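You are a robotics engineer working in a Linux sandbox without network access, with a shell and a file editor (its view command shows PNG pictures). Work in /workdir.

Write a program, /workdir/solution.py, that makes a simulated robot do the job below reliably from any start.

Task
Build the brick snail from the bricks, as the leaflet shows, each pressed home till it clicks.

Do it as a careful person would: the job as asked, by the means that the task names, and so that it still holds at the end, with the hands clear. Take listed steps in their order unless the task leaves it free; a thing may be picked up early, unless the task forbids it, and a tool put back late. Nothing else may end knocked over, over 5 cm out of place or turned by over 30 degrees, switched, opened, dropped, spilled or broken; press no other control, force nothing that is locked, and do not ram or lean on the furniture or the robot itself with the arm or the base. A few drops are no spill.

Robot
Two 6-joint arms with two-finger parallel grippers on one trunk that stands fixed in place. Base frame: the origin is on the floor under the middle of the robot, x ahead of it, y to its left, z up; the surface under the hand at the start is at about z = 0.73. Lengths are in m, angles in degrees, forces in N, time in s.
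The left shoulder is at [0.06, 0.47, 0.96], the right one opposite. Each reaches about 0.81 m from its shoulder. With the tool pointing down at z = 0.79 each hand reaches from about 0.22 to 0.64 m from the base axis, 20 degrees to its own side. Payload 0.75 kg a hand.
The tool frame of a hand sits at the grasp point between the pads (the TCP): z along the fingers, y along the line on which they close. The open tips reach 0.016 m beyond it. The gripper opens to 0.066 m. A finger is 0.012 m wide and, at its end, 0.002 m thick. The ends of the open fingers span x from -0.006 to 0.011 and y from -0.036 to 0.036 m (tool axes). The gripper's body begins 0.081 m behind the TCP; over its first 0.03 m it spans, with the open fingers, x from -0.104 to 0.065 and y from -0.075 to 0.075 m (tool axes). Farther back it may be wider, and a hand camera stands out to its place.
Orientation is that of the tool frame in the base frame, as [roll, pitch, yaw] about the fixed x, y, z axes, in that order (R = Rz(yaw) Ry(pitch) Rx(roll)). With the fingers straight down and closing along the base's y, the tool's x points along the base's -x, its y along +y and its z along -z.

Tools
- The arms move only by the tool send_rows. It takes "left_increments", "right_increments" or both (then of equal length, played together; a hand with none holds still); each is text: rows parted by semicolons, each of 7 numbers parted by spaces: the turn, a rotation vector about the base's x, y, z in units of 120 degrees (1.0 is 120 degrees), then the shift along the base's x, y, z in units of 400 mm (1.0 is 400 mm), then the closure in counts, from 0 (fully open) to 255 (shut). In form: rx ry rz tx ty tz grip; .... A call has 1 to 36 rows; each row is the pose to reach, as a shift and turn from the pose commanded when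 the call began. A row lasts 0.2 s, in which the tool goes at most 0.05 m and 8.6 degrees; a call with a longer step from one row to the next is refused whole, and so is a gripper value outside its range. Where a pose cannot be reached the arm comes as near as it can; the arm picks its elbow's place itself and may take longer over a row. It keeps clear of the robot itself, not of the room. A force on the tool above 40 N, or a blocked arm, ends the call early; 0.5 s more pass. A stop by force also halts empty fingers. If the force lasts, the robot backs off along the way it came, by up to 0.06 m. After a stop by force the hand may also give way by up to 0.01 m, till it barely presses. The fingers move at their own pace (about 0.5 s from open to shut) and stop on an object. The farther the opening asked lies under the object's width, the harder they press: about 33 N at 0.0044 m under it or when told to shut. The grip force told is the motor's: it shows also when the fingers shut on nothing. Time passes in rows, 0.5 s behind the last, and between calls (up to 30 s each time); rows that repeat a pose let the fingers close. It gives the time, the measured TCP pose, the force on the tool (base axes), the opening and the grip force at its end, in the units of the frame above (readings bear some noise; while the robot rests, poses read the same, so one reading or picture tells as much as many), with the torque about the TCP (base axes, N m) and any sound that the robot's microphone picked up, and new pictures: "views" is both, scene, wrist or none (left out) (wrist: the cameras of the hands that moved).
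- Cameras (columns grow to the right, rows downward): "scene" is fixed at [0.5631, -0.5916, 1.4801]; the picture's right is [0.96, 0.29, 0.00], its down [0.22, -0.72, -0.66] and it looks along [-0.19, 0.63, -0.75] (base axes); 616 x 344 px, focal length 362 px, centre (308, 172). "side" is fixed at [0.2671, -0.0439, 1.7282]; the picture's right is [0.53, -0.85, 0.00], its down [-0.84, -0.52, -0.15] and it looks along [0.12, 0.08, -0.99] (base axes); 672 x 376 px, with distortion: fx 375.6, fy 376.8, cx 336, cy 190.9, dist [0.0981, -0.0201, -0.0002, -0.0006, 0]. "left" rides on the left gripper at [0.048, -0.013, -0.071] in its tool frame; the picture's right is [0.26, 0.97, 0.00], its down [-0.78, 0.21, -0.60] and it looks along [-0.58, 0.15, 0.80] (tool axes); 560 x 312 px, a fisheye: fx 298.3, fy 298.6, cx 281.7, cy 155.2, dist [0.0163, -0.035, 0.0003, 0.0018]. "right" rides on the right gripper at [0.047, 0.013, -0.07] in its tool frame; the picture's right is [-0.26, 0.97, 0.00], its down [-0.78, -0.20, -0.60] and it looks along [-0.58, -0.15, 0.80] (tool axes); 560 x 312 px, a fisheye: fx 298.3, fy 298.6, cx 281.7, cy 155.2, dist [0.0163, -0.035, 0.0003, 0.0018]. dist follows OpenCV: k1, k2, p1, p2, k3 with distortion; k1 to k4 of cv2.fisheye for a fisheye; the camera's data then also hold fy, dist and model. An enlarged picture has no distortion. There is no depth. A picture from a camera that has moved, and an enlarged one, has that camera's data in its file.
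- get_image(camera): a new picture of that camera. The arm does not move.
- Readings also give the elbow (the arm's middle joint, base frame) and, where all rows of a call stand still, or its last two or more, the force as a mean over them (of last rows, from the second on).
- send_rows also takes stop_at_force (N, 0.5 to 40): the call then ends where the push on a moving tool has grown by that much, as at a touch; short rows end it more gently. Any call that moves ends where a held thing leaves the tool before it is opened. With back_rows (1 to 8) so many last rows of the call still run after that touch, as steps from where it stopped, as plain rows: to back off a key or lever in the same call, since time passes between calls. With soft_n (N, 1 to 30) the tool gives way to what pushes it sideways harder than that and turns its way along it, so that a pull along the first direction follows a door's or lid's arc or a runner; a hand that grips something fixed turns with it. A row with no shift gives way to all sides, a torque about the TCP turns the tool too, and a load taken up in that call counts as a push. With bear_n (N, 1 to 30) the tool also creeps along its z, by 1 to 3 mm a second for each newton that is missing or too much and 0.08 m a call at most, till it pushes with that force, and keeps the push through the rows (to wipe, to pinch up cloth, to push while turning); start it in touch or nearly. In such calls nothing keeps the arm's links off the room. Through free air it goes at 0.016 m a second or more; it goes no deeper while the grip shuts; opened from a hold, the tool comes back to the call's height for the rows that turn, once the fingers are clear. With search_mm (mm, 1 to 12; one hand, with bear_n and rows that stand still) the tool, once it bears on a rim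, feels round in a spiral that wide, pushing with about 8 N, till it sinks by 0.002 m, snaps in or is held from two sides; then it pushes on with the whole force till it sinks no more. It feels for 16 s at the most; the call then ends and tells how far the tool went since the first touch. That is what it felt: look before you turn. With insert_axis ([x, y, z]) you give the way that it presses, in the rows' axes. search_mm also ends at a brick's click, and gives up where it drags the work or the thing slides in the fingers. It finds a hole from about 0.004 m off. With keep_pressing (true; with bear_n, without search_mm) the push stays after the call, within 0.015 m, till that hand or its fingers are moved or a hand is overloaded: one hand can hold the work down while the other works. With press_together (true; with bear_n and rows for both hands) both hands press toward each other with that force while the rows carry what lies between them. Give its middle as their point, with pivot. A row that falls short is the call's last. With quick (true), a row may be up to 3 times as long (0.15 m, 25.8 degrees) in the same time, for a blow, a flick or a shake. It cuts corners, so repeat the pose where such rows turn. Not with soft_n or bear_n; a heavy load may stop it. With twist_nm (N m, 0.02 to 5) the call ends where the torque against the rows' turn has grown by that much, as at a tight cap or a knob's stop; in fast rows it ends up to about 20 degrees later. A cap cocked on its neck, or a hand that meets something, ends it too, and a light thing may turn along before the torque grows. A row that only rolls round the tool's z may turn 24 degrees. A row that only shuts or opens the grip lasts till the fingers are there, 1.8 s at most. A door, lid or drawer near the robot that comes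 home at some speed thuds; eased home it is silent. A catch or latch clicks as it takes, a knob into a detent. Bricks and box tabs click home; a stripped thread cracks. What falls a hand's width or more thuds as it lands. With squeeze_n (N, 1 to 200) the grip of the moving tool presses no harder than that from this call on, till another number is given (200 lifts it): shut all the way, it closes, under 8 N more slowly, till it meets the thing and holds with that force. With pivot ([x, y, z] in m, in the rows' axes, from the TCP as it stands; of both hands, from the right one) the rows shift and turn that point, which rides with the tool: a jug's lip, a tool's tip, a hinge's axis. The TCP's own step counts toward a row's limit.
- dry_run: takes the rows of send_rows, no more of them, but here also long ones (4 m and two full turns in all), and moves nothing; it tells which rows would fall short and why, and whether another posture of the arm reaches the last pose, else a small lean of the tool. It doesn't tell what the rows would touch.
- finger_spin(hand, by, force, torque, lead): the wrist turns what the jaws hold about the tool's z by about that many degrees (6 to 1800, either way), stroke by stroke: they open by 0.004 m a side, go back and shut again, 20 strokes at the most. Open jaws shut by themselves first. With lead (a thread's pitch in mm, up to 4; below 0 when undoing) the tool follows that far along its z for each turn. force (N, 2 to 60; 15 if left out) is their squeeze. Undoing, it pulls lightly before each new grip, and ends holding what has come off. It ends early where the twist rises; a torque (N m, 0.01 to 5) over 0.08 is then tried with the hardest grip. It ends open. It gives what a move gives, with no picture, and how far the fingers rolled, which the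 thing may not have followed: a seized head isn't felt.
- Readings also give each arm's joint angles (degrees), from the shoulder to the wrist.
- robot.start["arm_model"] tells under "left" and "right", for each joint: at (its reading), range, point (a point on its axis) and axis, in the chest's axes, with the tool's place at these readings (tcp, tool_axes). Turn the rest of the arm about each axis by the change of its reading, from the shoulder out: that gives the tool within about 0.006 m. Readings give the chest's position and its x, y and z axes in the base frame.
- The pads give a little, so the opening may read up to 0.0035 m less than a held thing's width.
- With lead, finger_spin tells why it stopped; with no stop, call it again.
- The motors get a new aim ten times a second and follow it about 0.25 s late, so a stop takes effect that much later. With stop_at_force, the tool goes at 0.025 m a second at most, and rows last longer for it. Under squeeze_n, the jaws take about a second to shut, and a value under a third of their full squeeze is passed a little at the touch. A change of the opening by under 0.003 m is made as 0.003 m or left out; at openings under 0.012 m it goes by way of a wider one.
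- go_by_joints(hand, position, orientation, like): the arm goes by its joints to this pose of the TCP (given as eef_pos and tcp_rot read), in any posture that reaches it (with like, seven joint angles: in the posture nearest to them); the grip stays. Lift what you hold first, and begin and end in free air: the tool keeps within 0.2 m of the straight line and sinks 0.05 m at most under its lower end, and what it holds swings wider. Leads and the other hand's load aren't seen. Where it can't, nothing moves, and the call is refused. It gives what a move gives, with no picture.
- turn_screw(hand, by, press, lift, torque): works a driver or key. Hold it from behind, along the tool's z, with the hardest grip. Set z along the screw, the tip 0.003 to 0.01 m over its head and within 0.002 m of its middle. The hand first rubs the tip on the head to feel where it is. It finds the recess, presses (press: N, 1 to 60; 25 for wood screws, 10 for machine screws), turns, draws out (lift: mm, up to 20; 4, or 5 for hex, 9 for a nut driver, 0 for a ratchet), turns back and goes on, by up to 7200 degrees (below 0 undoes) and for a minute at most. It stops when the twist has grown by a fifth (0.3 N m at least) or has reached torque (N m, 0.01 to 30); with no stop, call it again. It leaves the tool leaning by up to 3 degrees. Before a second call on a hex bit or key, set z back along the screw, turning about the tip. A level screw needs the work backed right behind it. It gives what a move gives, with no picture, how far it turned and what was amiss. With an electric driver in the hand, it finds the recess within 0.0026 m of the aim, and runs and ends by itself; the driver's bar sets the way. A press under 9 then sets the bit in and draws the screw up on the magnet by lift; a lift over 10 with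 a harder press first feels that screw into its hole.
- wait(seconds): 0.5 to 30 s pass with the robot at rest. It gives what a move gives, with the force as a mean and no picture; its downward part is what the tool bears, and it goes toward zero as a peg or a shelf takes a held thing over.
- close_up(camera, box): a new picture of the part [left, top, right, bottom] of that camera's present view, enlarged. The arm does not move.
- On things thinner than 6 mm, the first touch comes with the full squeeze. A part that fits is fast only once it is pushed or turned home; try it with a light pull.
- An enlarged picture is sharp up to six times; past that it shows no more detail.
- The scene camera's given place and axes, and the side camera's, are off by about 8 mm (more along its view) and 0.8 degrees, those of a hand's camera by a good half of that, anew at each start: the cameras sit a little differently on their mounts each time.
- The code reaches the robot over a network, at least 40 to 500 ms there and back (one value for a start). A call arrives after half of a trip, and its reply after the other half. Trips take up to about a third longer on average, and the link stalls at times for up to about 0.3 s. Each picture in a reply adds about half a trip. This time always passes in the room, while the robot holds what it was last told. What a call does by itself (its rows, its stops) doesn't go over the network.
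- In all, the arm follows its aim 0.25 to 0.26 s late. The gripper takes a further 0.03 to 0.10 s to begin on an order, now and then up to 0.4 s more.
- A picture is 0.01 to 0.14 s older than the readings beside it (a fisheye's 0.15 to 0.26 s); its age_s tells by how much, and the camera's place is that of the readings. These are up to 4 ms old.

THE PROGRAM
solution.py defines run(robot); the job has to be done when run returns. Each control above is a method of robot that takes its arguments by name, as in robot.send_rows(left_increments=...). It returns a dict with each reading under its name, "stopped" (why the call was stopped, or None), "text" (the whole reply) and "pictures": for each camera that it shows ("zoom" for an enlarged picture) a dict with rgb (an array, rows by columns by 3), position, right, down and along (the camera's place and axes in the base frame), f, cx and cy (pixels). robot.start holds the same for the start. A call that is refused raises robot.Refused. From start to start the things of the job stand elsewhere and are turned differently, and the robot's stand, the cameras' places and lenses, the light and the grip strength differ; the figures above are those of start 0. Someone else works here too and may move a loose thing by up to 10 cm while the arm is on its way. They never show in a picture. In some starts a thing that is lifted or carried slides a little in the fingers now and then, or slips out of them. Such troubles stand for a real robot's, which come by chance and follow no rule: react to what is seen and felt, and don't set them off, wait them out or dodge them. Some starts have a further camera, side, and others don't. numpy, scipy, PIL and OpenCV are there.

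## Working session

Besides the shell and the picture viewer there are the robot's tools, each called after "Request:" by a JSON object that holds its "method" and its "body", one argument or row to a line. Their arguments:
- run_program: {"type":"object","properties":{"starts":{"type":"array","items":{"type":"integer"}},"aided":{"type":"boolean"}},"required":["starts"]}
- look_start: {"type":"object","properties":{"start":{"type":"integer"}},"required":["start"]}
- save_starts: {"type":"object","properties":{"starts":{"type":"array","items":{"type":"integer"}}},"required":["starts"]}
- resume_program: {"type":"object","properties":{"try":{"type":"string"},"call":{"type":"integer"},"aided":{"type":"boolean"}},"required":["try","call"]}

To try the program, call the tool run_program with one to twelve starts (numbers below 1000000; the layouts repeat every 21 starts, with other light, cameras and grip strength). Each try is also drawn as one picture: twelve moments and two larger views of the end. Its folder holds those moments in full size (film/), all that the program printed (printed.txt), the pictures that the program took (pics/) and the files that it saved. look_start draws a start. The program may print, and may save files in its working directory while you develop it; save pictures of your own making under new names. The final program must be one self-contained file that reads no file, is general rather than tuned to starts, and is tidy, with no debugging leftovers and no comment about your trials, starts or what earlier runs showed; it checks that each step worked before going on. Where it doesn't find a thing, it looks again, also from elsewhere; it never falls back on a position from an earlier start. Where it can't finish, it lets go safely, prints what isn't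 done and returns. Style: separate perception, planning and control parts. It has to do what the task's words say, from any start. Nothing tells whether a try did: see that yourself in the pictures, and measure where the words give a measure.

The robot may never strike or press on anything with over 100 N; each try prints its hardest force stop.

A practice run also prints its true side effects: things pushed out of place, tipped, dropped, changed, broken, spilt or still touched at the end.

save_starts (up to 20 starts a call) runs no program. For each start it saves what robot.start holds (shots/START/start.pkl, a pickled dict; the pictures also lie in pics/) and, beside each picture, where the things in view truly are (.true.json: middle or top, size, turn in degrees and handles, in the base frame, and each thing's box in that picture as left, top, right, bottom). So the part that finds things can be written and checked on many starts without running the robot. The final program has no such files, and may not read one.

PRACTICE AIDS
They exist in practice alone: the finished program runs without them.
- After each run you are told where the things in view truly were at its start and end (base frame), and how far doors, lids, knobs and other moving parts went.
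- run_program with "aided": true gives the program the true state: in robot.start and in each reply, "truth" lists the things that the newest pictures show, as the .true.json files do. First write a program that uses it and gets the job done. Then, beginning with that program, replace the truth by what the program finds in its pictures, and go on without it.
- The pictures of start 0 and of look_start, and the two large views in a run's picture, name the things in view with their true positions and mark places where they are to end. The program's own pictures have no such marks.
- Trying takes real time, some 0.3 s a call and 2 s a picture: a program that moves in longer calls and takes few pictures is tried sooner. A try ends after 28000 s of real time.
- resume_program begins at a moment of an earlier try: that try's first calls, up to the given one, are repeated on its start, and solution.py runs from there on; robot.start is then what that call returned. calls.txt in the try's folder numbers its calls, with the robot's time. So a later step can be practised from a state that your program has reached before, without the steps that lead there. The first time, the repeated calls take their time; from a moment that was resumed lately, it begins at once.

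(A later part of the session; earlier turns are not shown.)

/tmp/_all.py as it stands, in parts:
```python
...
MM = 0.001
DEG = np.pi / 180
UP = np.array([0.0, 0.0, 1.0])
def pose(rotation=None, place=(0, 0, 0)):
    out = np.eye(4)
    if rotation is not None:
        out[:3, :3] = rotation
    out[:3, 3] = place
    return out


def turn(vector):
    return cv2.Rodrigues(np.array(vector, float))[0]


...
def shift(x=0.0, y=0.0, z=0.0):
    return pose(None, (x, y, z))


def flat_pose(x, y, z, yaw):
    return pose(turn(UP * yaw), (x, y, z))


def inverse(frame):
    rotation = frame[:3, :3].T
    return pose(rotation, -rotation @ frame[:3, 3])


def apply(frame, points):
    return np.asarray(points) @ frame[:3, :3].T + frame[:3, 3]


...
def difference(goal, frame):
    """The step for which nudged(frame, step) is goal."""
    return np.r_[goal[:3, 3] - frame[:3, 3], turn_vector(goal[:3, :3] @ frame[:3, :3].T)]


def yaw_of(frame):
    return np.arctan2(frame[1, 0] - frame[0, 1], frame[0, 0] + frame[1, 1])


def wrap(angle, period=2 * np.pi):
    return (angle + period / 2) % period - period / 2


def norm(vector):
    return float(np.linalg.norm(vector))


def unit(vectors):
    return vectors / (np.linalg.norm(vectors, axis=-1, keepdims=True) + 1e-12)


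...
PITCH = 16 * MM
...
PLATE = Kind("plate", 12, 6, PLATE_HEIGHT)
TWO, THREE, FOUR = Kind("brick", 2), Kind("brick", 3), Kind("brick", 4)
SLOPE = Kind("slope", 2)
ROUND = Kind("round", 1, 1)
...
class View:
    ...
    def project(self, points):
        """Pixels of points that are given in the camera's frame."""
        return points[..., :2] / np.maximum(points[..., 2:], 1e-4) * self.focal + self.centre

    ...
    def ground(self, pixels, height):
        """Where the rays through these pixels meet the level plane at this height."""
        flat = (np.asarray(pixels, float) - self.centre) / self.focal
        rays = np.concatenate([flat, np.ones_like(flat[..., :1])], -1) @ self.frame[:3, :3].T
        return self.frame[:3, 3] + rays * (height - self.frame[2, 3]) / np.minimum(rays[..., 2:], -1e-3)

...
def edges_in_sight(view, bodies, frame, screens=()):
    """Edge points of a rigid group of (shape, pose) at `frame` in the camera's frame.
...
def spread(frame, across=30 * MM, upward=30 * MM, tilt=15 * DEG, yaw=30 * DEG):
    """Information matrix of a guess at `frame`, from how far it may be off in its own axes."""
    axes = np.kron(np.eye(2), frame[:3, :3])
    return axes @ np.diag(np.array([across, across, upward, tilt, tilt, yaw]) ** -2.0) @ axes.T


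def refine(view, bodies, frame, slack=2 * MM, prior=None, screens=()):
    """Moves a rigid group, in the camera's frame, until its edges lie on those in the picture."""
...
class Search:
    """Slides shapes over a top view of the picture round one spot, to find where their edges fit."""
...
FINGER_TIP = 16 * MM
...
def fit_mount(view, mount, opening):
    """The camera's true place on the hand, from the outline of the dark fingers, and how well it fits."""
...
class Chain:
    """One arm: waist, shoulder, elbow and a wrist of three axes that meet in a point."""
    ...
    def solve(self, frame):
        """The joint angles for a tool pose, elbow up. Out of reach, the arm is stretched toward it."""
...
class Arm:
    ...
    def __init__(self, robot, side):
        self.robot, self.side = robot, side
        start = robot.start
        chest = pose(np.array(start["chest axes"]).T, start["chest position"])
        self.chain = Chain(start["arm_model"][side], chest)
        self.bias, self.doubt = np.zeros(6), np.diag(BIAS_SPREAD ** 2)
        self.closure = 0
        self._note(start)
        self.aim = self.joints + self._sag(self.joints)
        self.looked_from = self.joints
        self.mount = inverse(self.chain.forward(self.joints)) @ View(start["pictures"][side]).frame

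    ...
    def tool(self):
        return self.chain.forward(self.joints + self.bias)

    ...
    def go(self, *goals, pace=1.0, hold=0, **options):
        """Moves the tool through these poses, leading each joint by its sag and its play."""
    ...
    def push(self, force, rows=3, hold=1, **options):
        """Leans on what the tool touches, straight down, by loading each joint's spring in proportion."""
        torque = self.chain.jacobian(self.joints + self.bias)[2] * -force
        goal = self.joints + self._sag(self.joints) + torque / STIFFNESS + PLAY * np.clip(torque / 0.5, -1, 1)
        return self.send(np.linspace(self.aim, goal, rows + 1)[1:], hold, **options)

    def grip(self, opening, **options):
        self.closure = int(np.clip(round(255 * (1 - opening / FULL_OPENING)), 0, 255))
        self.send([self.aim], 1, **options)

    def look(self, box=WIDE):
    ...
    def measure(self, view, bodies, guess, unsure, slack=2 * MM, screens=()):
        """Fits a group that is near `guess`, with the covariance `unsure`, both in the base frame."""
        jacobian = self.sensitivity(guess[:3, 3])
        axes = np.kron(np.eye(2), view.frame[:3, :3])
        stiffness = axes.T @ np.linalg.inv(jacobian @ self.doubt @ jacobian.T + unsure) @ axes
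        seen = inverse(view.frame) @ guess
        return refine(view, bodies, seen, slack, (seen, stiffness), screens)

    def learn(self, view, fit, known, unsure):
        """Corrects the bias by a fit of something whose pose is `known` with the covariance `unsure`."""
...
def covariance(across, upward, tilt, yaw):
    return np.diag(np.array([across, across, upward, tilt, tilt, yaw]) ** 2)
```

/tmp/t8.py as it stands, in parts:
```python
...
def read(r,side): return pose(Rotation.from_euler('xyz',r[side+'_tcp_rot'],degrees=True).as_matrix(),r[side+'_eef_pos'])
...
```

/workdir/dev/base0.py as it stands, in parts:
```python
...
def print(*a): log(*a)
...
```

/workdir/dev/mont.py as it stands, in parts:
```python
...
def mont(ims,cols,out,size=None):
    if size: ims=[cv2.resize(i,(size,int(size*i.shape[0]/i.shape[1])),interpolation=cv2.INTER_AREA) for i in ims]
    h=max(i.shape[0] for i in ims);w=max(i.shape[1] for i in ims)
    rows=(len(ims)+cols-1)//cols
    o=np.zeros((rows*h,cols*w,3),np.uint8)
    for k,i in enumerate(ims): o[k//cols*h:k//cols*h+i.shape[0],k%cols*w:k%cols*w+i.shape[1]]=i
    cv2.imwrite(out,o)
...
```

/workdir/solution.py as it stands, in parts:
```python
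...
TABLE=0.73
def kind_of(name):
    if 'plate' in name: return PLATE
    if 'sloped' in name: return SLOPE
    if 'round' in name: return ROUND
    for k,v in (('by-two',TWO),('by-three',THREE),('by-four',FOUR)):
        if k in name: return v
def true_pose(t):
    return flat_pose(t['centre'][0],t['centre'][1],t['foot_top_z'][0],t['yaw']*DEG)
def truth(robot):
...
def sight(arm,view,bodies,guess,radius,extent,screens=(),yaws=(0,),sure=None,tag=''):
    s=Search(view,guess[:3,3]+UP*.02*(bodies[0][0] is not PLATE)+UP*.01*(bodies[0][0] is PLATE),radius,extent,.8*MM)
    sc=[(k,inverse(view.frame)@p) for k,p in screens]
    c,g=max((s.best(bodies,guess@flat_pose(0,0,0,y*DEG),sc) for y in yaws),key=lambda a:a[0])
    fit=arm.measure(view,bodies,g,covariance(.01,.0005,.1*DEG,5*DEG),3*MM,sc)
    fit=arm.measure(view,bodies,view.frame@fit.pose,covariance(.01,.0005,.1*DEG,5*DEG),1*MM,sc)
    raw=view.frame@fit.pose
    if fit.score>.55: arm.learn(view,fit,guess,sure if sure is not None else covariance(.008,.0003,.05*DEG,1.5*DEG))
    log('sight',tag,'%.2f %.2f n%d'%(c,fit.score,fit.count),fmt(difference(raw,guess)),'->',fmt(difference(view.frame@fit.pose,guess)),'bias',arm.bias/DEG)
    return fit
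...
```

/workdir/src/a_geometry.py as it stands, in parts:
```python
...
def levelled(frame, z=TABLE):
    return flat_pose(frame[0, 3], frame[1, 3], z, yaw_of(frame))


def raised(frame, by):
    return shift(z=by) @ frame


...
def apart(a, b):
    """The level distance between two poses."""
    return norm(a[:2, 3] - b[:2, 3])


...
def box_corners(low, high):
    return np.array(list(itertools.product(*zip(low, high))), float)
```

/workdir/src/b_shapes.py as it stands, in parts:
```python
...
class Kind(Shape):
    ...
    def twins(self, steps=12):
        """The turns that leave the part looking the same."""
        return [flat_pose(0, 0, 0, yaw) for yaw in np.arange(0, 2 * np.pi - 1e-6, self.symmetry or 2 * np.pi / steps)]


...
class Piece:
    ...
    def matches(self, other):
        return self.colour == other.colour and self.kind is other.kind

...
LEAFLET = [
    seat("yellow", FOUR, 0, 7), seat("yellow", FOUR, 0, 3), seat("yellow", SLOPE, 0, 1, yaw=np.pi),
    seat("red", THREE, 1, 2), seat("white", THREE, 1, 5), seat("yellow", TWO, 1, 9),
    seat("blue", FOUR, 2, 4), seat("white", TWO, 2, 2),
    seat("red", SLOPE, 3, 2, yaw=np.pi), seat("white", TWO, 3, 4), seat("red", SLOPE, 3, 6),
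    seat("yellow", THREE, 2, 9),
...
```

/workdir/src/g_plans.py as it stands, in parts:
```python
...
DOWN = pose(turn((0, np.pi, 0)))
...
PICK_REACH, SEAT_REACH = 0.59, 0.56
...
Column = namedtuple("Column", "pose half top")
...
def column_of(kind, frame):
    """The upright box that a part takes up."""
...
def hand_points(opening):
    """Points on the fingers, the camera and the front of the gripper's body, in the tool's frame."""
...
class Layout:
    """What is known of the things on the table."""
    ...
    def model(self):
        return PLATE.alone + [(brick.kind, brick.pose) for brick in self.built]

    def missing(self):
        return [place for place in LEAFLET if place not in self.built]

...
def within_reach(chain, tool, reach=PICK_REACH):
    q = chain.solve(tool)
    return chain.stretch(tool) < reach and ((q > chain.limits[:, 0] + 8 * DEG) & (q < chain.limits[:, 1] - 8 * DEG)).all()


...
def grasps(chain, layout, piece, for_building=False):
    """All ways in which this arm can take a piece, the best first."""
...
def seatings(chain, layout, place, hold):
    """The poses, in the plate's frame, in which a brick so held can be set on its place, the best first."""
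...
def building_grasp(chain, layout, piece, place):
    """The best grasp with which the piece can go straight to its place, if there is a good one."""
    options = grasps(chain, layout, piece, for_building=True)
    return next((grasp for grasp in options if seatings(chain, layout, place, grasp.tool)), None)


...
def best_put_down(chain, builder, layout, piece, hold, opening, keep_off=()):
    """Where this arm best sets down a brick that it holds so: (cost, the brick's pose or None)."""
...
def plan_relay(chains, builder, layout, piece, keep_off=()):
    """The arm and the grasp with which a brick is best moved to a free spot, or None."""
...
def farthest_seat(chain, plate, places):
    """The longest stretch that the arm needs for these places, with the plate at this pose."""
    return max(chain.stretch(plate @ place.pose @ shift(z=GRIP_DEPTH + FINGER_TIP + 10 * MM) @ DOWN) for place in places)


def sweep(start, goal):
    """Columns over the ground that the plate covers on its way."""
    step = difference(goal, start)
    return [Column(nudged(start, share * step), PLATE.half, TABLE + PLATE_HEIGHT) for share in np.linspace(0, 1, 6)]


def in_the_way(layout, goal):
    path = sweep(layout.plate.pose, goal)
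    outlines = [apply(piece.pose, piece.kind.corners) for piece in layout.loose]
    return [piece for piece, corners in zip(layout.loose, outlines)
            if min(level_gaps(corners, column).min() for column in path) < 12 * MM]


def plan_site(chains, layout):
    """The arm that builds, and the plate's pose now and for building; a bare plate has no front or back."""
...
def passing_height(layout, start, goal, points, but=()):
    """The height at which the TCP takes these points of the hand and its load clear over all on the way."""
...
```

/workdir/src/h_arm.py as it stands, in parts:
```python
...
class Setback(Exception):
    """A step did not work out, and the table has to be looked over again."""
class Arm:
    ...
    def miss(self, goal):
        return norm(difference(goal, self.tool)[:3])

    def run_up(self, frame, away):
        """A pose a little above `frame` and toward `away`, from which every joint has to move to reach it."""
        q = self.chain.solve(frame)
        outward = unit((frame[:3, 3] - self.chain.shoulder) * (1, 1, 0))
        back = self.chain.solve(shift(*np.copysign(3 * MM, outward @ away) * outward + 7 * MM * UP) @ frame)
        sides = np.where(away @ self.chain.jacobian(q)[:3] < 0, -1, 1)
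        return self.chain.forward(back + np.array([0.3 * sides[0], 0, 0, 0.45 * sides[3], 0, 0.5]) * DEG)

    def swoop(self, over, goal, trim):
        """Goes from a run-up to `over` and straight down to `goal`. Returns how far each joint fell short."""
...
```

```bash
cd /workdir; cat > src/i_hand.py <<'E'


# ======================================================================================
# Control: taking, carrying and setting bricks.
# ======================================================================================

GOOD_FIT = 0.56
ON_THE_STUDS = 3.7 * MM
HOME = 0.9 * MM


def offset_from(target, brick, kind):
    """How far the worst stud of a brick is off to the side of its target, and how high the brick stands."""
    relative = inverse(target) @ brick
    sockets = kind.studs * (1, 1, 0)
    if kind is SLOPE:
        sockets = np.r_[sockets, -sockets]
    return np.linalg.norm((apply(relative, sockets) - sockets)[:, :2], axis=1).max(), relative[2, 3]


class Hand(Arm):
    """An arm at work on the layout. `load` is the piece in its fingers, `held` that piece's pose in the tool."""

    def __init__(self, robot, side):
        super().__init__(robot, side)
        self.layout = self.load = self.held = None
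        self.has_bearings = False
        outward = np.sign(self.chain.shoulder[1])
        self.ready = flat_pose(0.3, 0.42 * outward, 0.98, 0) @ DOWN
        self.parked = flat_pose(0.06, 0.47 * outward, 0.98, 70 * DEG * outward) @ shift(0.22) @ DOWN

    def travel(self, goal, pace=1.0):
        """Goes up, across and down to the goal, no higher than the things on the way call for."""
        points = hand_points(self.opening)
        if self.load:
            points = np.r_[points, apply(self.held, self.load.kind.corners)]
        start = self.tool
        height = passing_height(self.layout, start, goal, points)
        way = [raised(frame, height - frame[2, 3]) for frame in (start, goal) if height > frame[2, 3]]
        self.go(*way, goal, pace=pace)
        self.check_load()

    def check_load(self):
        if self.load and self.opening < 8 * MM:
            raise Setback(f"the {self.load} is not in the hand")

    def stand_by(self):
        if self.miss(self.ready) > 0.03:
            self.go(raised(self.tool, max(0.87 - self.tool[2, 3], 0)), self.ready)

    def park(self):
        if self.miss(self.parked) > 0.03:
            self.stand_by()
            self.go(self.parked)

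    def sight(self, view, bodies, guess, radius, screens=()):
        """Fits a level group within `radius` of the guess. Returns the fit if it is a good one."""
        kind = bodies[0][0]
        yaws = np.arange(-2, 3) * min(5 * DEG, 2 * MM / kind.half[0]) if radius > 10 * MM and kind.symmetry else [0]
        unsure = covariance(10 * MM, 0.5 * MM, 0.1 * DEG, 5 * DEG)
        for rise in (0, 6 * MM, -6 * MM):
            middle = raised(guess, rise)
            search = Search(view, apply(middle, UP * (kind.height + 2 * MM)), radius, norm(kind.half) + 25 * MM, 0.8 * MM)
            tries = [search.best(bodies, middle @ flat_pose(0, 0, 0, yaw), screens) for yaw in yaws]
            fit = self.measure(view, bodies, max(tries, key=lambda found: found[0])[1], unsure, 3 * MM, screens)
            fit = self.measure(view, bodies, view.frame @ fit.pose, unsure, 1 * MM, screens)
            log('    sight', kind.form, kind.columns, 'rise', rise, '%.2f %.2f n%d' % (fit.score, fit.stud_score, fit.count), fmt(difference(view.frame @ fit.pose, guess))) #D
            if fit.score > GOOD_FIT and fit.count > 30:
                return fit
        save(draw(view, bodies, fit.pose), 'lost') #D
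        return None

    def locate(self, piece, radius):
        """Looks for a piece and for what lies next to it, and notes where they are."""
        view = self.look()
        bodies = self.layout.model() if piece.kind is PLATE else piece.kind.alone
        fit = self.sight(view, bodies, piece.pose, radius)
        if not fit:
            raise Setback(f"the {piece} is not where it was seen")
        save(draw(view, bodies, fit.pose), 'locate') #D
        self.learn(view, fit, piece.pose, covariance(8 * MM, 0.3 * MM, 0.05 * DEG, 1.5 * DEG))
        found = levelled(view.frame @ fit.pose, piece.pose[2, 3])
        moved = found[:3, 3] - piece.pose[:3, 3]
        piece.pose = found
        for other in self.layout.loose:
            if other is not piece and apart(other.pose, found) < norm(other.kind.half) + norm(piece.kind.half) + 30 * MM:
                other.pose = shift(*moved) @ other.pose

    def take_bearings(self):
        """Finds the camera's place on the hand and a first correction of the joints, over a brick."""
        self.stand_by()
        piece = min((piece for piece in self.layout.loose if piece.kind is not ROUND), default=self.layout.plate,
                    key=lambda piece: abs(apart(piece.pose, shift(*self.chain.shoulder)) - 0.42))
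        outward = (piece.pose[:3, 3] - self.chain.shoulder)[:2]
        spot = self.chain.shoulder[:2] + unit(outward) * min(norm(outward), 0.55)
        self.travel(flat_pose(*spot, TABLE + 0.1, np.arctan2(*outward[::-1])) @ DOWN)
        self.mount, score = fit_mount(self.look(), self.mount, self.opening)
        log('  mount', score) #D
        self.locate(piece, 35 * MM)
        self.has_bearings = True

    def take(self, piece, grasp):
        """Brings the open fingers round a piece by sight and shuts them on it."""
        self.grip(grasp.opening)
        self.travel(raised(piece.pose @ grasp.tool, 55 * MM))
        self.locate(piece, 28 * MM)
        self.go(raised(piece.pose @ grasp.tool, 22 * MM), pace=0.6)
        self.locate(piece, 6 * MM)
        for _ in range(4):
            over = raised(piece.pose @ grasp.tool, 19 * MM)
            if apart(self.tool, over) < 1.2 * MM:
                break
            self.go(over)
        goal = piece.pose @ grasp.tool
        for _ in range(3):
            self.go(goal, pace=0.4, into_touch=piece.kind is PLATE)
            if self.miss(goal) < 1.8 * MM:
                break
        if self.miss(goal) > 3.5 * MM:
            raise Setback(f"the fingers do not get down to the {piece}")
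        seen = inverse(self.tool) @ piece.pose
        self.grip(0)
        log('    shut', self.opening, self.squeeze) #D
        self.load, self.held = piece, between_the_pads(seen, piece.kind)
        self.check_load()

    def pick_up(self, piece, grasp):
        self.take(piece, grasp)
        self.layout.loose.remove(piece)
        self.go(raised(self.tool, 28 * MM), pace=0.5)
        self.check_load()
        self.see_load(self.look())

    def see_load(self, view):
        """Finds how the brick lies in the fingers; it may have slid."""
        fit = fit_held(view, self.load.kind, self.mount, self.held)
        log('    held %.2f n%d' % (fit.score, fit.count), fmt(difference(self.mount @ fit.pose, self.held))) #D
        if fit.score < 0.5:
            save(draw(view, self.load.kind.alone, fit.pose), 'badheld') #D
            raise Setback(f"the {self.load} does not lie right in the hand")
        self.held = self.mount @ fit.pose
        return fit

    def let_go(self):
        """Opens a little, so as not to touch anything else, and draws the fingers out upward."""
        margin = 4.5 * MM if self.load.kind is PLATE else 9 * MM
        self.grip(self.opening + margin)
        self.load = None
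        self.go(raised(self.tool, 30 * MM), pace=0.5)

    def put_down(self, target):
        """Sets the brick on the table, level, and lets go once the table carries it."""
        piece = self.load
        self.travel(raised(target, 30 * MM) @ inverse(self.held))
        self.see_load(self.look())
        for depth in (3 * MM, 6 * MM, 10 * MM):
            goal = raised(target, -depth) @ inverse(self.held)
            self.go(goal, pace=0.3, into_touch=True)
            if self.tool[2, 3] > goal[2, 3] + 1.8 * MM:
                break
        piece.pose = levelled(self.tool @ self.held)
        self.layout.loose.append(piece)
        self.let_go()

    def slide_plate(self, goal):
        """Pinches the plate by its studs and slides it over the table."""
        plate = self.layout.plate
        grasp = next((grasp for grasp in grasps(self.chain, self.layout, plate)
                      if within_reach(self.chain, goal @ grasp.tool)
                      and abs(self.chain.solve(goal @ grasp.tool) - self.chain.solve(plate.pose @ grasp.tool))[5] < np.pi), None)
        if not grasp:
            raise Setback("the plate cannot be taken hold of")
        log('  plate grasp', grasp.cost, fmt(difference(grasp.tool, DOWN))) #D
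        self.take(plate, grasp)
        self.go(raised(goal, 1 * MM) @ inverse(self.held), pace=0.3, into_touch=True)
        self.go(raised(goal, -1 * MM) @ inverse(self.held), into_touch=True)
        plate.pose = levelled(self.tool @ self.held)
        self.let_go()
        self.locate(plate, 20 * MM)

    def see_site(self, radius):
        """Finds the held brick and the plate in one picture."""
        view, plate = self.look(), self.layout.plate
        held = self.see_load(view)
        screens = [(self.load.kind, held.pose)]
        fit = self.sight(view, self.layout.model(), plate.pose, radius, screens)
        if not fit:
            raise Setback("the plate is not where it was seen")
        save(draw(view, self.load.kind.alone, held.pose, draw(view, self.layout.model(), fit.pose, screens=screens), (255, 0, 255)), 'site') #D
        self.learn(view, fit, plate.pose, covariance(8 * MM, 0.3 * MM, 0.05 * DEG, 1.5 * DEG))
        plate.pose = view.frame @ fit.pose

    def set_brick(self, place):
        """Sets the held brick on its studs, trying until it finds them, and presses it home."""
        layout, kind = self.layout, self.load.kind
        targets = seatings(self.chain, layout, place, inverse(self.held))
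        if not targets:
            raise Setback(f"the {self.load} cannot be set as it is held")
        target, away = targets[0], layout.plate.pose[:3, :3] @ open_side(layout, place)

        def tool_at(height):
            return layout.plate.pose @ raised(target, height) @ inverse(self.held)

        def offset():
            log('    REL', fmt(difference(inverse(layout.plate.pose @ target) @ self.tool @ self.held, np.eye(4)))) #D
            return offset_from(layout.plate.pose @ target, self.tool @ self.held, kind)

        self.travel(raised(self.run_up(tool_at(6.5 * MM), away), 27 * MM))
        self.see_site(28 * MM)
        trim, lift = np.zeros(6), []
        self.clicked = False
        for attempt in range(25):
            self.go(*lift, self.run_up(tool_at(6.5 * MM), away), pace=0.4)
            self.check_load()
            self.see_site(6 * MM)
            trim += self.swoop(tool_at(6.5 * MM), tool_at(2.5 * MM), trim) * max(0.7 - 0.15 * attempt, 0.35)
            if offset()[0] < 1.1 * MM:
                self.push(min(1.1 * self.squeeze, 30))
                self.see_site(5 * MM)
                sideways, height = offset()
                self.push(0)
                if self.clicked or (sideways < 1.5 * MM and height < ON_THE_STUDS):
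                    log('  SET', place, 'attempts', attempt + 1, 'clicked', self.clicked) #D
                    self.let_go()
                    return
            lift = [raised(self.tool, 6 * MM)]
        raise Setback(f"the {self.load} does not find its studs")

    def press_from_above(self, place):
        """Presses on a brick's studs with the finger ends."""
        kind = place.kind
        self.grip(0 if kind is ROUND else PITCH - 2 * MM)
        top = self.layout.plate.pose @ place.pose @ shift(*kind.studs.mean(0)) @ shift(z=FINGER_TIP)
        goal = min((top @ twin @ DOWN for twin in (ROUND if kind is ROUND else FOUR).twins()),
                   key=lambda tool: norm(self.chain.solve(tool) - self.joints))
        self.go(raised(goal, 8 * MM))
        self.go(raised(goal, 6 * MM))
        self.go(goal, pace=0.2, into_touch=True)
        for force in (22, 30, 36):
            if not self.clicked:
                self.push(force)
        self.push(0)
        self.go(raised(self.tool, 25 * MM), pace=0.5)
E
cat >> src/d_hand_eye.py <<'E'


def between_the_pads(seen, kind):
    """The pose in the tool's frame that a part takes when the pads shut on it."""
    if kind is PLATE:
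        return seen
    if kind is ROUND:
        across = unit(np.array([0, 1, 0]) - seen[1, 2] * seen[:3, 2])
    else:
        across = max((sign * axis for axis in seen[:3, :3].T for sign in (1, -1)), key=lambda axis: axis[1])
    middle = apply(seen, UP * kind.height / 2)
    return shift(middle[0], 0, middle[2]) @ pose(turn(np.cross(across, (0, 1, 0)))) @ shift(*-middle) @ seen


def fit_held(view, kind, mount, held):
    """Fits a brick in the fingers. If it has slid, other places along the pads are tried."""
    def attempt(guess):
        start = inverse(mount) @ guess
        prior = start, spread(start, 3 * MM, 3 * MM, 3 * DEG, 3 * DEG)
        return refine(view, kind.alone, refine(view, kind.alone, start, 2.5 * MM, prior).pose, 0.7 * MM, prior)

    best = attempt(held)
    if best.score < 0.62:
        slides = itertools.product((-6, -3, 0, 3, 6), (-3, 0, 3, 6), (-20, -10, 0, 10, 20))
        others = [attempt(pose(turn((0, tilt * DEG, 0)), (x * MM, 0, z * MM)) @ held) for x, z, tilt in slides]
        best = max([best] + [fit for fit in others if fit.score > best.score + 0.04], key=lambda fit: fit.score)
    return best
E
cat >> src/g_plans.py <<'E'


def open_side(layout, place):
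    """The direction, in the plate's frame, that leads away from a place's neighbours in its layer."""
    offsets = [place.pose[:3, 3] - brick.pose[:3, 3] for brick in layout.built]
    beside = [offset for offset in offsets if abs(offset[2]) < 1 * MM]
    return unit(min(beside, key=norm)) if beside else np.array([1.0, 0, 0])
E
cat > src/k_job.py <<'E'


# ======================================================================================
# Control: the job.
# ======================================================================================

class Unfinished(Exception):
    """The job cannot go on."""


class Job:
    def __init__(self, robot):
        self.robot = robot
        self.hands = [Hand(robot, side) for side in ("left", "right")]
        self.chains = [hand.chain for hand in self.hands]
        self.layout = self.builder = None

    def use(self, chain):
        """Takes the other arm out of the way and returns the hand of this one, ready for work."""
        hand, other = sorted(self.hands, key=lambda hand: hand.chain is not chain)
        if other.miss(other.parked) > 0.03:
            other.stand_by()
        if hand.miss(hand.parked) < 0.03:
            hand.stand_by()
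        if not hand.has_bearings:
            hand.take_bearings()
        return hand

    def look_over(self):
        for hand in self.hands:
            hand.park()
        self.layout = survey(self.robot, self.layout)
        for hand in self.hands:
            hand.layout = self.layout

    def relay(self, piece, keep_off=()):
        """Moves a brick to a free spot where the building arm can take it."""
        plan = plan_relay(self.chains, self.builder, self.layout, piece, keep_off)
        if not plan:
            raise Setback(f"the {piece} cannot be taken where it lies")
        chain, grasp = plan
        hand = self.use(chain)
        log('RELAY', piece, piece.pose[:2, 3], hand.side, '%.2f' % grasp.cost, grasp.opening, 'lean', grasp.tool[:2, 2]) #D
        hand.pick_up(piece, grasp)
        _, target = best_put_down(chain, self.builder, self.layout, piece, inverse(hand.held), hand.opening + 10 * MM, keep_off)
        if target is None:
            raise Setback(f"there is no free spot for the {piece}")
        log('  to', target[:2, 3]) #D
        hand.put_down(target)

    def prepare_site(self):
        """Sees to it that one arm reaches all places that are still empty."""
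        layout = self.layout
        for _ in range(3):
            if self.builder and farthest_seat(self.builder, layout.plate.pose, layout.missing()) < SEAT_REACH + 0.01:
                return
            site = plan_site(self.chains, layout)
            if not site:
                raise Unfinished("the plate cannot be brought within reach")
            self.builder, layout.plate.pose, goal = site
            log('SITE', self.builder.shoulder, fmt(difference(goal, layout.plate.pose))) #D
            if goal is not layout.plate.pose:
                for piece in in_the_way(layout, goal):
                    self.relay(piece, sweep(layout.plate.pose, goal))
                self.use(self.builder).slide_plate(goal)

    def fetch(self, place):
        """Gets a brick for this place into the building hand."""
        layout = self.layout
        for _ in range(3):
            pieces = [piece for piece in layout.loose if piece.matches(place)]
            if not pieces:
                raise Setback(f"no loose {place} is to be seen")
            options = [(building_grasp(self.builder, layout, piece, place), piece) for piece in pieces]
            grasp, piece = min(options, key=lambda option: option[0].cost if option[0] else np.inf)
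            if grasp:
                hand = self.use(self.builder)
                log('PICK', piece, piece.pose[:2, 3], '%.2f' % grasp.cost, grasp.opening) #D
                hand.pick_up(piece, grasp)
                return hand
            self.relay(piece)
        raise Setback(f"the {place} cannot be brought within reach")

    def add(self, place):
        self.prepare_site()
        hand = self.fetch(place)
        hand.set_brick(place)
        self.layout.built.append(place)
        if not hand.clicked:
            hand.press_from_above(place)
            log('  TOP', hand.clicked) #D

    def recover(self):
        """Frees the hands without dropping anything, and looks the table over."""
        for hand in self.hands:
            if hand.load and hand.opening > 8 * MM and hand.load.kind is not PLATE:
                hand.go(raised(hand.tool, 15 * MM), pace=0.4)
                _, target = best_put_down(hand.chain, self.builder, self.layout, hand.load, inverse(hand.held), hand.opening + 10 * MM)
                hand.put_down(target)
            elif hand.load:
                hand.let_go()
        self.look_over()

    def build(self):
        self.look_over()
        for place in LEAFLET:
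            log('=====', place) #D
            for _ in range(3):
                try:
                    self.add(place)
                    break
                except Setback as trouble:
                    log('SETBACK', trouble) #D
                    self.recover()
            else:
                raise Unfinished(f"the {place} could not be set")


def run(robot):
    job = Job(robot)
    try:
        job.build()
    except (Unfinished, Setback) as trouble:
        print("Not finished:", trouble)
    for hand in job.hands:
        hand.stand_by()
E
cat > dev/dbg.py <<'E'


import pickle, builtins, time
np.set_printoptions(precision=3,suppress=True,linewidth=220)
LOG=open('log.txt','w')
def log(*a): builtins.print(*a,file=LOG,flush=True)
def fmt(d): return '[%6.1f %6.1f %6.1f |%5.1f %5.1f %5.1f]'%(*(d[:3]/MM),*(d[3:]/DEG))
def draw(view,bodies,frame,img=None,col=(0,255,255),screens=()):
    if img is None: img=np.ascontiguousarray(view.rgb[...,::-1]).copy()
    e=edges_in_sight(view,bodies,frame,screens)
    for p in view.project(apply(frame,e.point)):
        cv2.circle(img,tuple(np.rint(p*16).astype(int)),10,col,-1,cv2.LINE_AA,4)
    return img
N=[0]
def save(img,tag):
    N[0]+=1;cv2.imwrite('v%03d_%s.jpg'%(N[0],tag),img);log('      pic',N[0],tag)
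E
cat > dev/aid.py <<'E'


def kind_of(name):
    if 'plate' in name: return PLATE
    if 'sloped' in name: return SLOPE
    if 'round' in name: return ROUND
    for k,v in (('by-two',TWO),('by-three',THREE),('by-four',FOUR)):
        if k in name: return v
def true_pose(t):
    return flat_pose(t['centre'][0],t['centre'][1],t['foot_top_z'][0],t['yaw']*DEG)
class Ground:
    def __init__(self,T):
        pts=np.array([t['centre'][:2] for t in T if kind_of(t['name'])])
        self.eq=ConvexHull(pts).equations
        self.tall=[Column(flat_pose(t['centre'][0]+.04,t['centre'][1],0,0),np.array([.075,.075]),.81) for t in T if 'sticker' in t['name']]
    def room(self,p): return .035-(p[...,:2]@self.eq[:,:2].T+self.eq[:,2]).max(-1)
    def spots(self,r):
        g=np.array([(x,y,TABLE) for x in np.arange(.2,.75,.015) for y in np.arange(-.45,.45,.015)])
        return g[self.room(g)>r]
def layout_from(T,old=None):
    P=true_pose([t for t in T if 'plate' in t['name']][0]);P[2,3]=TABLE
    if old is not None: P=min((P@t for t in PLATE.twins()),key=lambda p:abs(wrap(yaw_of(p)-yaw_of(old.plate.pose))))
    L=old or Layout(Ground(T),None);L.plate=Piece('green',PLATE,P)
    L.loose=[Piece(t['name'].split()[0],kind_of(t['name']),levelled(true_pose(t))) for t in T if kind_of(t['name']) not in(None,PLATE) and t['foot_top_z'][0]<.733 and t.get('tilt',0)<10]
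    return L
def survey(robot,old):
    T=robot.get_image(camera='side')['truth']
    if old: log('TRUTH',[(t['name'],t['centre'],t.get('tilt')) for t in T])
    return layout_from(T,old)
E
cat > dev/mk.sh <<'E'
#!/bin/bash
# usage: mk.sh [extra files]  -> solution.py = sources + debug helpers + extras ; mk.sh final -> clean
cd /workdir
if [ "$1" = final ]; then cat src/[a-y]_*.py | grep -v '#D$' > solution.py; else cat src/[a-y]_*.py dev/dbg.py "$@" > solution.py; fi
python3 -m py_compile solution.py && echo built
E
cat > dev/lib.py <<'E'
import glob,sys,pickle,json,time,os
src=''.join(open(f).read() for f in sorted(glob.glob('/workdir/src/[a-y]_*.py')))
open('/tmp/_all.py','w').write(src)
exec(compile(src,'/tmp/_all.py','exec'))
sys.path.insert(0,'/workdir')
from dev.mont import mont
np.set_printoptions(precision=3,suppress=True,linewidth=200)
def log(*a): pass
def save(*a): pass
def kind_of(name):
    if 'plate' in name: return PLATE
    if 'sloped' in name: return SLOPE
    if 'round' in name: return ROUND
    for k,v in (('by-two',TWO),('by-three',THREE),('by-four',FOUR)):
        if k in name: return v
def true_pose(t):
    return flat_pose(t['centre'][0],t['centre'][1],t['foot_top_z'][0],t['yaw']*DEG)
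def draw(view,bodies,frame,img=None,col=(0,255,255),screens=(),k=1):
    if img is None: img=cv2.resize(np.ascontiguousarray(view.rgb[...,::-1]),None,fx=k,fy=k,interpolation=cv2.INTER_CUBIC)
    e=edges_in_sight(view,bodies,frame,screens)
    for p in view.project(apply(frame,e.point)):
        p=(p+.5)*k-.5
        cv2.circle(img,tuple(np.rint(p*16).astype(int)),14,col,-1,cv2.LINE_AA,4)
    return img
def fmt(d): return '[%6.1f %6.1f %6.1f | %5.1f %5.1f %5.1f]'%(*(d[:3]/MM),*(d[3:]/DEG))
from dev.plot import plot
E
cat > dev/simplan.py <<'E'
exec(open('/workdir/dev/lib.py').read());exec(open('/workdir/dev/aid.py').read())
ALL=pickle.load(open('/workdir/dev/layouts.pkl','rb'));d=pickle.load(open('/workdir/shots/0/start.pkl','rb'))
C=[Chain(d['arm_model'][s],shift(0,0,.96)) for s in('left','right')]
for s in map(int,sys.argv[1:]) if len(sys.argv)>1 else range(20):
    t0=time.time();L=layout_from(ALL[s]);site=plan_site(C,L);out=[]
    if not site: print(s,'NO SITE');continue
    b,L.plate.pose,goal=site;out.append('%s %s'%('LR'[C.index(b)],fmt(difference(goal,L.plate.pose))))
    def relay(p,keep=()):
        plan=plan_relay(C,b,L,p,keep)
        if not plan: out.append('FAIL-'+str(p));return False
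        c,g=plan;cost,tg=best_put_down(c,b,L,p,g.tool,g.opening,keep);p.pose=tg;out.append('%s%.1f/%.1f'%('LR'[C.index(c)],g.cost,cost));return True
    if goal is not L.plate.pose:
        for p in in_the_way(L,goal): relay(p,sweep(L.plate.pose,goal))
        out.append('plate%d'%len(grasps(b,L,L.plate)));L.plate.pose=goal
    for place in LEAFLET:
        for k in range(3):
            o=[(building_grasp(b,L,p,place),p) for p in L.loose if p.matches(place)]
            g,p=min(o,key=lambda o:o[0].cost if o[0] else 1e9)
            if g or not relay(p): break
        out.append('(%.1f)'%g.cost if g else 'NONE');L.loose.remove(p);L.built.append(place)
    print(s,' '.join(out),'%.0fs'%(time.time()-t0),flush=True)
E
python3 dev/simplan.py 0 1 8
```

```text
0 R [ -60.0  -45.0    0.0 |   0.0   0.0  30.0] R0.1/3.3 plate202 (0.1) FAIL-yellow 2x4 brick NONE (0.0) FAIL-red 2x3 brick NONE (0.0) FAIL-yellow 2x2 brick NONE FAIL-blue 2x4 brick NONE (0.0) L0.2/1.5 (0.1) (0.0) L0.2/2.4 (0.1) L2.5/4.2 (0.4) L0.9/1.7 (0.0) L0.2/1.0 (0.0) 2s
1 R [ -30.0 -150.0    0.0 |   0.0   0.0   0.0] R0.2/0.8 R0.4/1.2 plate156 (0.1) FAIL-yellow 2x4 brick NONE R3.2/1.5 (0.0) L0.4/6.9 (0.1) (0.1) L0.4/4.8 (0.1) (0.0) (0.2) (0.0) R0.5/1.4 (0.0) L40.7/4.2 (0.4) (0.2) L0.4/1.7 (0.0) L0.4/1.0 (0.0) 7s
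8 R [   0.0    0.0    0.0 |   0.0   0.0   0.0] (0.1) (0.2) (0.1) L0.0/1.2 (0.0) (0.1) R1.0/1.1 (0.0) (0.2) (0.0) (0.1) R1.6/1.3 (0.0) (0.1) L1.6/1.8 (0.0) (0.2) L0.5/1.4 (0.0) 6s
```

```bash
cd /workdir; cat >> dev/lib.py <<'E'
BGR=dict(yellow=(0,190,240),red=(0,0,220),white=(200,200,200),blue=(220,60,0),black=(0,0,0),green=(60,160,40))
def draw_layout(L,title='',k=450,extra=()):
    im=np.full((int(.7*k),int(1.1*k),3),255,np.uint8)
    P=lambda p:np.rint(np.stack([(.58-p[...,1])*k,(.82-p[...,0])*k],-1)).astype(np.int32)
    g=np.array([(x,y,TABLE) for x in np.arange(.12,.82,.01) for y in np.arange(-.52,.58,.01)])
    for p in P(g[L.ground.room(g)>0]): cv2.circle(im,tuple(p),3,(225,240,245),-1)
    for y in(.47,-.47):
        for r in(.57,.70): cv2.circle(im,tuple(P(np.array([.06,y]))),int(r*k),(180,180,180),1)
    def box(c,col,th=-1):
        q=P(apply(c.pose,box_corners((*-c.half,0),(*c.half,0))))
        cv2.drawContours(im,[cv2.convexHull(q)],-1,col,th)
    for c in L.ground.tall: box(c,(90,90,90),1)
    for p in [L.plate]+L.loose: box(column_of(p.kind,p.pose),BGR[p.colour])
    for b in L.built: box(column_of(b.kind,L.plate.pose@b.pose),BGR[b.colour])
    for c in extra: box(c,(255,0,255),1)
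    cv2.putText(im,title,(5,15),0,.5,(0,0,0));return im
E
cat > /tmp/a.py <<'E'
exec(open('/workdir/dev/lib.py').read());exec(open('/workdir/dev/aid.py').read())
ALL=pickle.load(open('/workdir/dev/layouts.pkl','rb'));d=pickle.load(open('/workdir/shots/0/start.pkl','rb'))
C=[Chain(d['arm_model'][s],shift(0,0,.96)) for s in('left','right')];ims=[]
for s in range(20):
    L=layout_from(ALL[s]);site=plan_site(C,L)
    ims.append(draw_layout(L,'%d %s'%(s,'LR'[C.index(site[0])]),360,[column_of(PLATE,site[2])]))
mont(ims,4,'/tmp/m.png')
E
python3 /tmp/a.py
```

```text
(no output)
```

View /tmp/m.png

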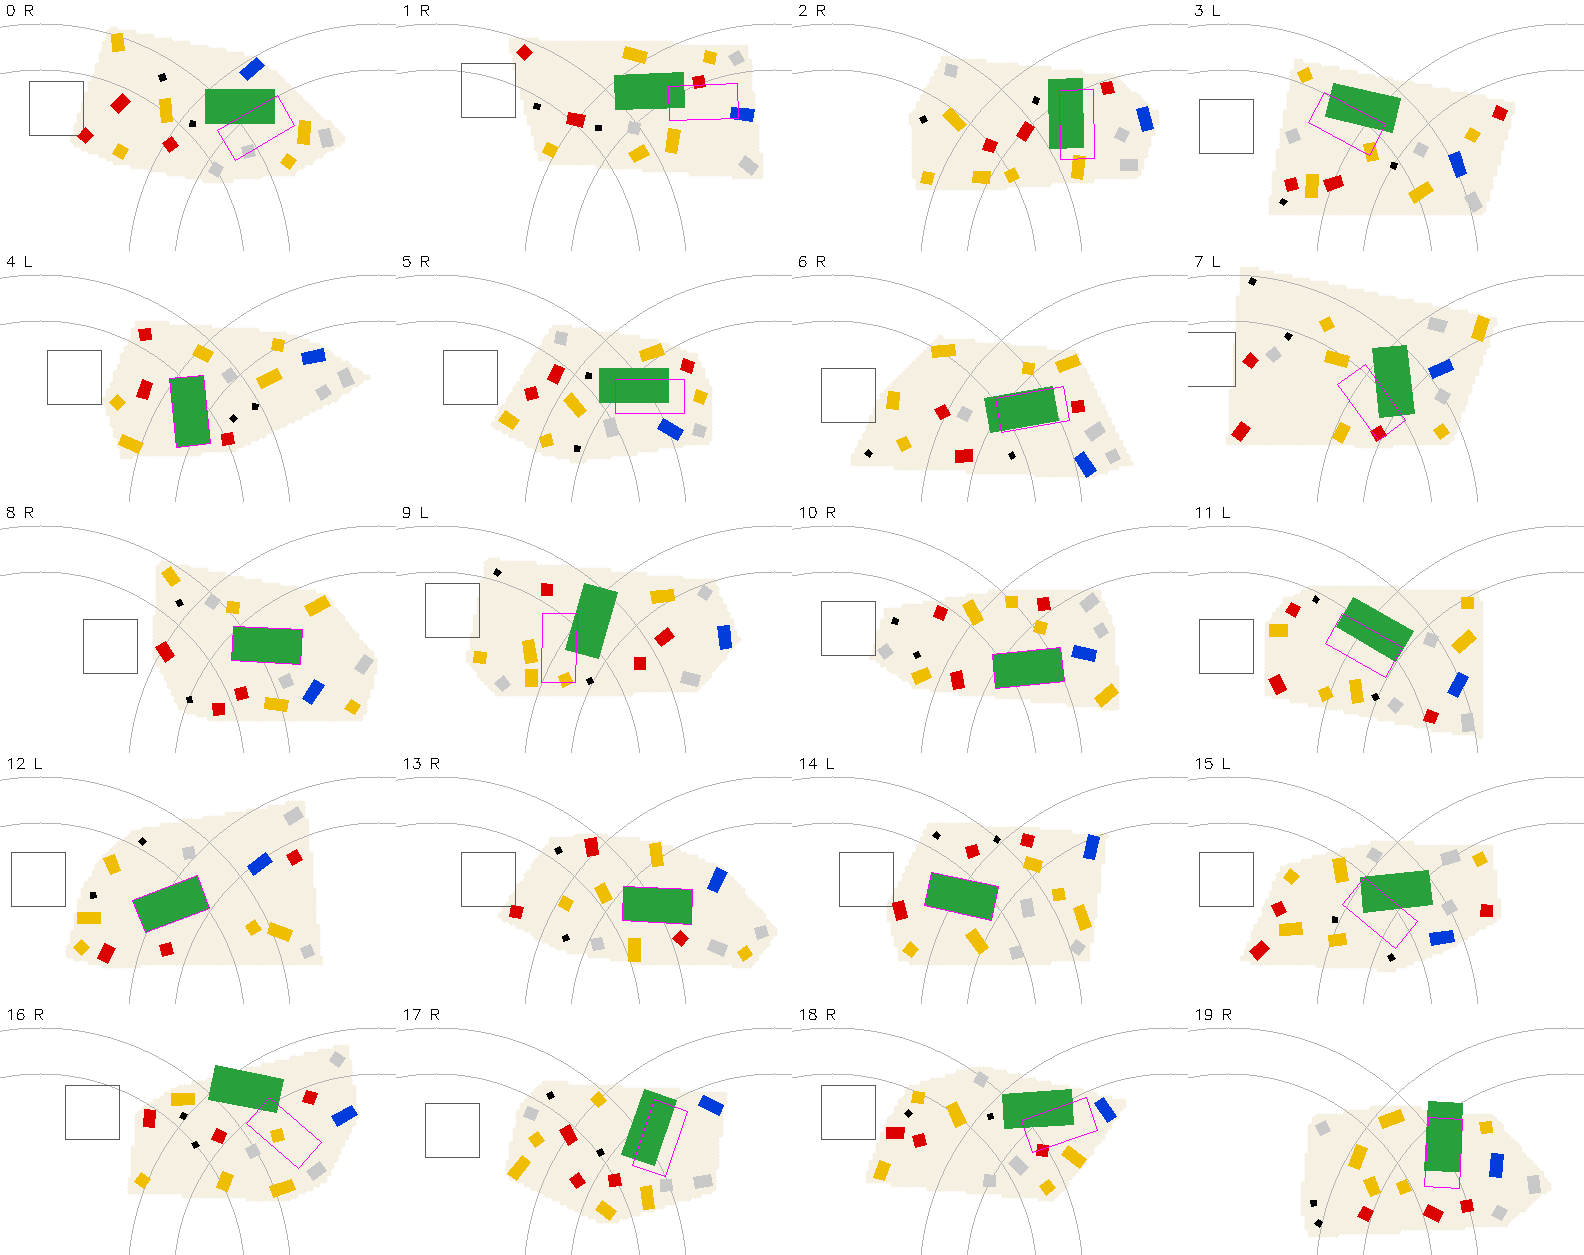

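```bash
cd /workdir; dev/mk.sh dev/aid.py
```

```text
built
```

Request:
{"method": "run_program", "body": {
  "starts": [8],
  "aided": true
}}

```text
start 8: the program ran to its end; ended at 1079 s after 765 calls; force stops 2, the hardest at 41 N; side effects: none; picture: runs/017_start8/film.png
truly, at the start (base frame, m): green base plate middle [0.424, -0.16, 0.735], turned -93.0 degrees; yellow two-by-two sloped brick middle [0.252, -0.399, 0.742], turned -126.0 degrees; yellow two-by-four brick middle [0.259, -0.186, 0.742], turned 82.0 degrees; yellow two-by-four brick middle [0.533, -0.301, 0.742], turned -61.0 degrees; red two-by-three brick middle [0.405, 0.122, 0.742], turned 34.0 degrees; white two-by-three brick middle [0.37, -0.43, 0.742], turned -36.0 degrees; yellow two-by-two brick middle [0.528, -0.066, 0.742], turned 86.0 degrees; white two-by-two brick middle [0.544, -0.009, 0.742], turned -36.0 degrees; blue two-by-four brick middle [0.293, -0.289, 0.742], turned 147.0 degrees; red two-by-two sloped brick middle [0.289, -0.09, 0.742], turned -73.0 degrees; white two-by-two brick middle [0.323, -0.214, 0.742], turned -65.0 degrees; red two-by-two sloped brick middle [0.246, -0.026, 0.742], turned 92.0 degrees; yellow two-by-three brick middle [0.614, 0.107, 0.742], turned 37.0 degrees; black round brick middle [0.272, 0.055, 0.742], turned -81.0 degrees; black round brick middle [0.541, 0.083, 0.742], turned -65.0 degrees; sticker middle [0.381, 0.275, 0.805], turned -90.0 degrees
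truly, at the end (base frame, m): green base plate middle [0.408, -0.168, 0.735], turned -100.0 degrees; yellow two-by-two sloped brick middle [0.419, -0.105, 0.748], turned 80.0 degrees; yellow two-by-four brick middle [0.4, -0.215, 0.748], turned 80.0 degrees; yellow two-by-four brick middle [0.411, -0.152, 0.748], turned 80.0 degrees; red two-by-three brick middle [0.415, -0.129, 0.767], turned 80.0 degrees; white two-by-three brick middle [0.407, -0.176, 0.767], turned 80.0 degrees; yellow two-by-two brick middle [0.397, -0.232, 0.769], turned 170.0 degrees; white two-by-two brick middle [0.411, -0.152, 0.806], turned -10.0 degrees; blue two-by-four brick middle [0.408, -0.168, 0.786], turned -100.0 degrees; red two-by-two sloped brick middle [0.406, -0.184, 0.806], turned -100.0 degrees; white two-by-two brick middle [0.416, -0.121, 0.787], turned -10.0 degrees; red two-by-two sloped brick middle [0.418, -0.121, 0.81], turned 80.0 degrees; yellow two-by-three brick middle [0.352, -0.297, 0.747], turned -106.0 degrees; black round brick middle [0.275, 0.013, 0.742], turned -81.0 degrees; black round brick middle [0.541, 0.083, 0.742], turned -65.0 degrees; sticker middle [0.381, 0.275, 0.805], turned -90.0 degrees
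truly, parts that move: gift box left front ear turns from 90 (shut) to 0 (open) degrees: -0 at the start, -0 to -0 on the way, -0 at the end
Not finished: the black round could not be set
```

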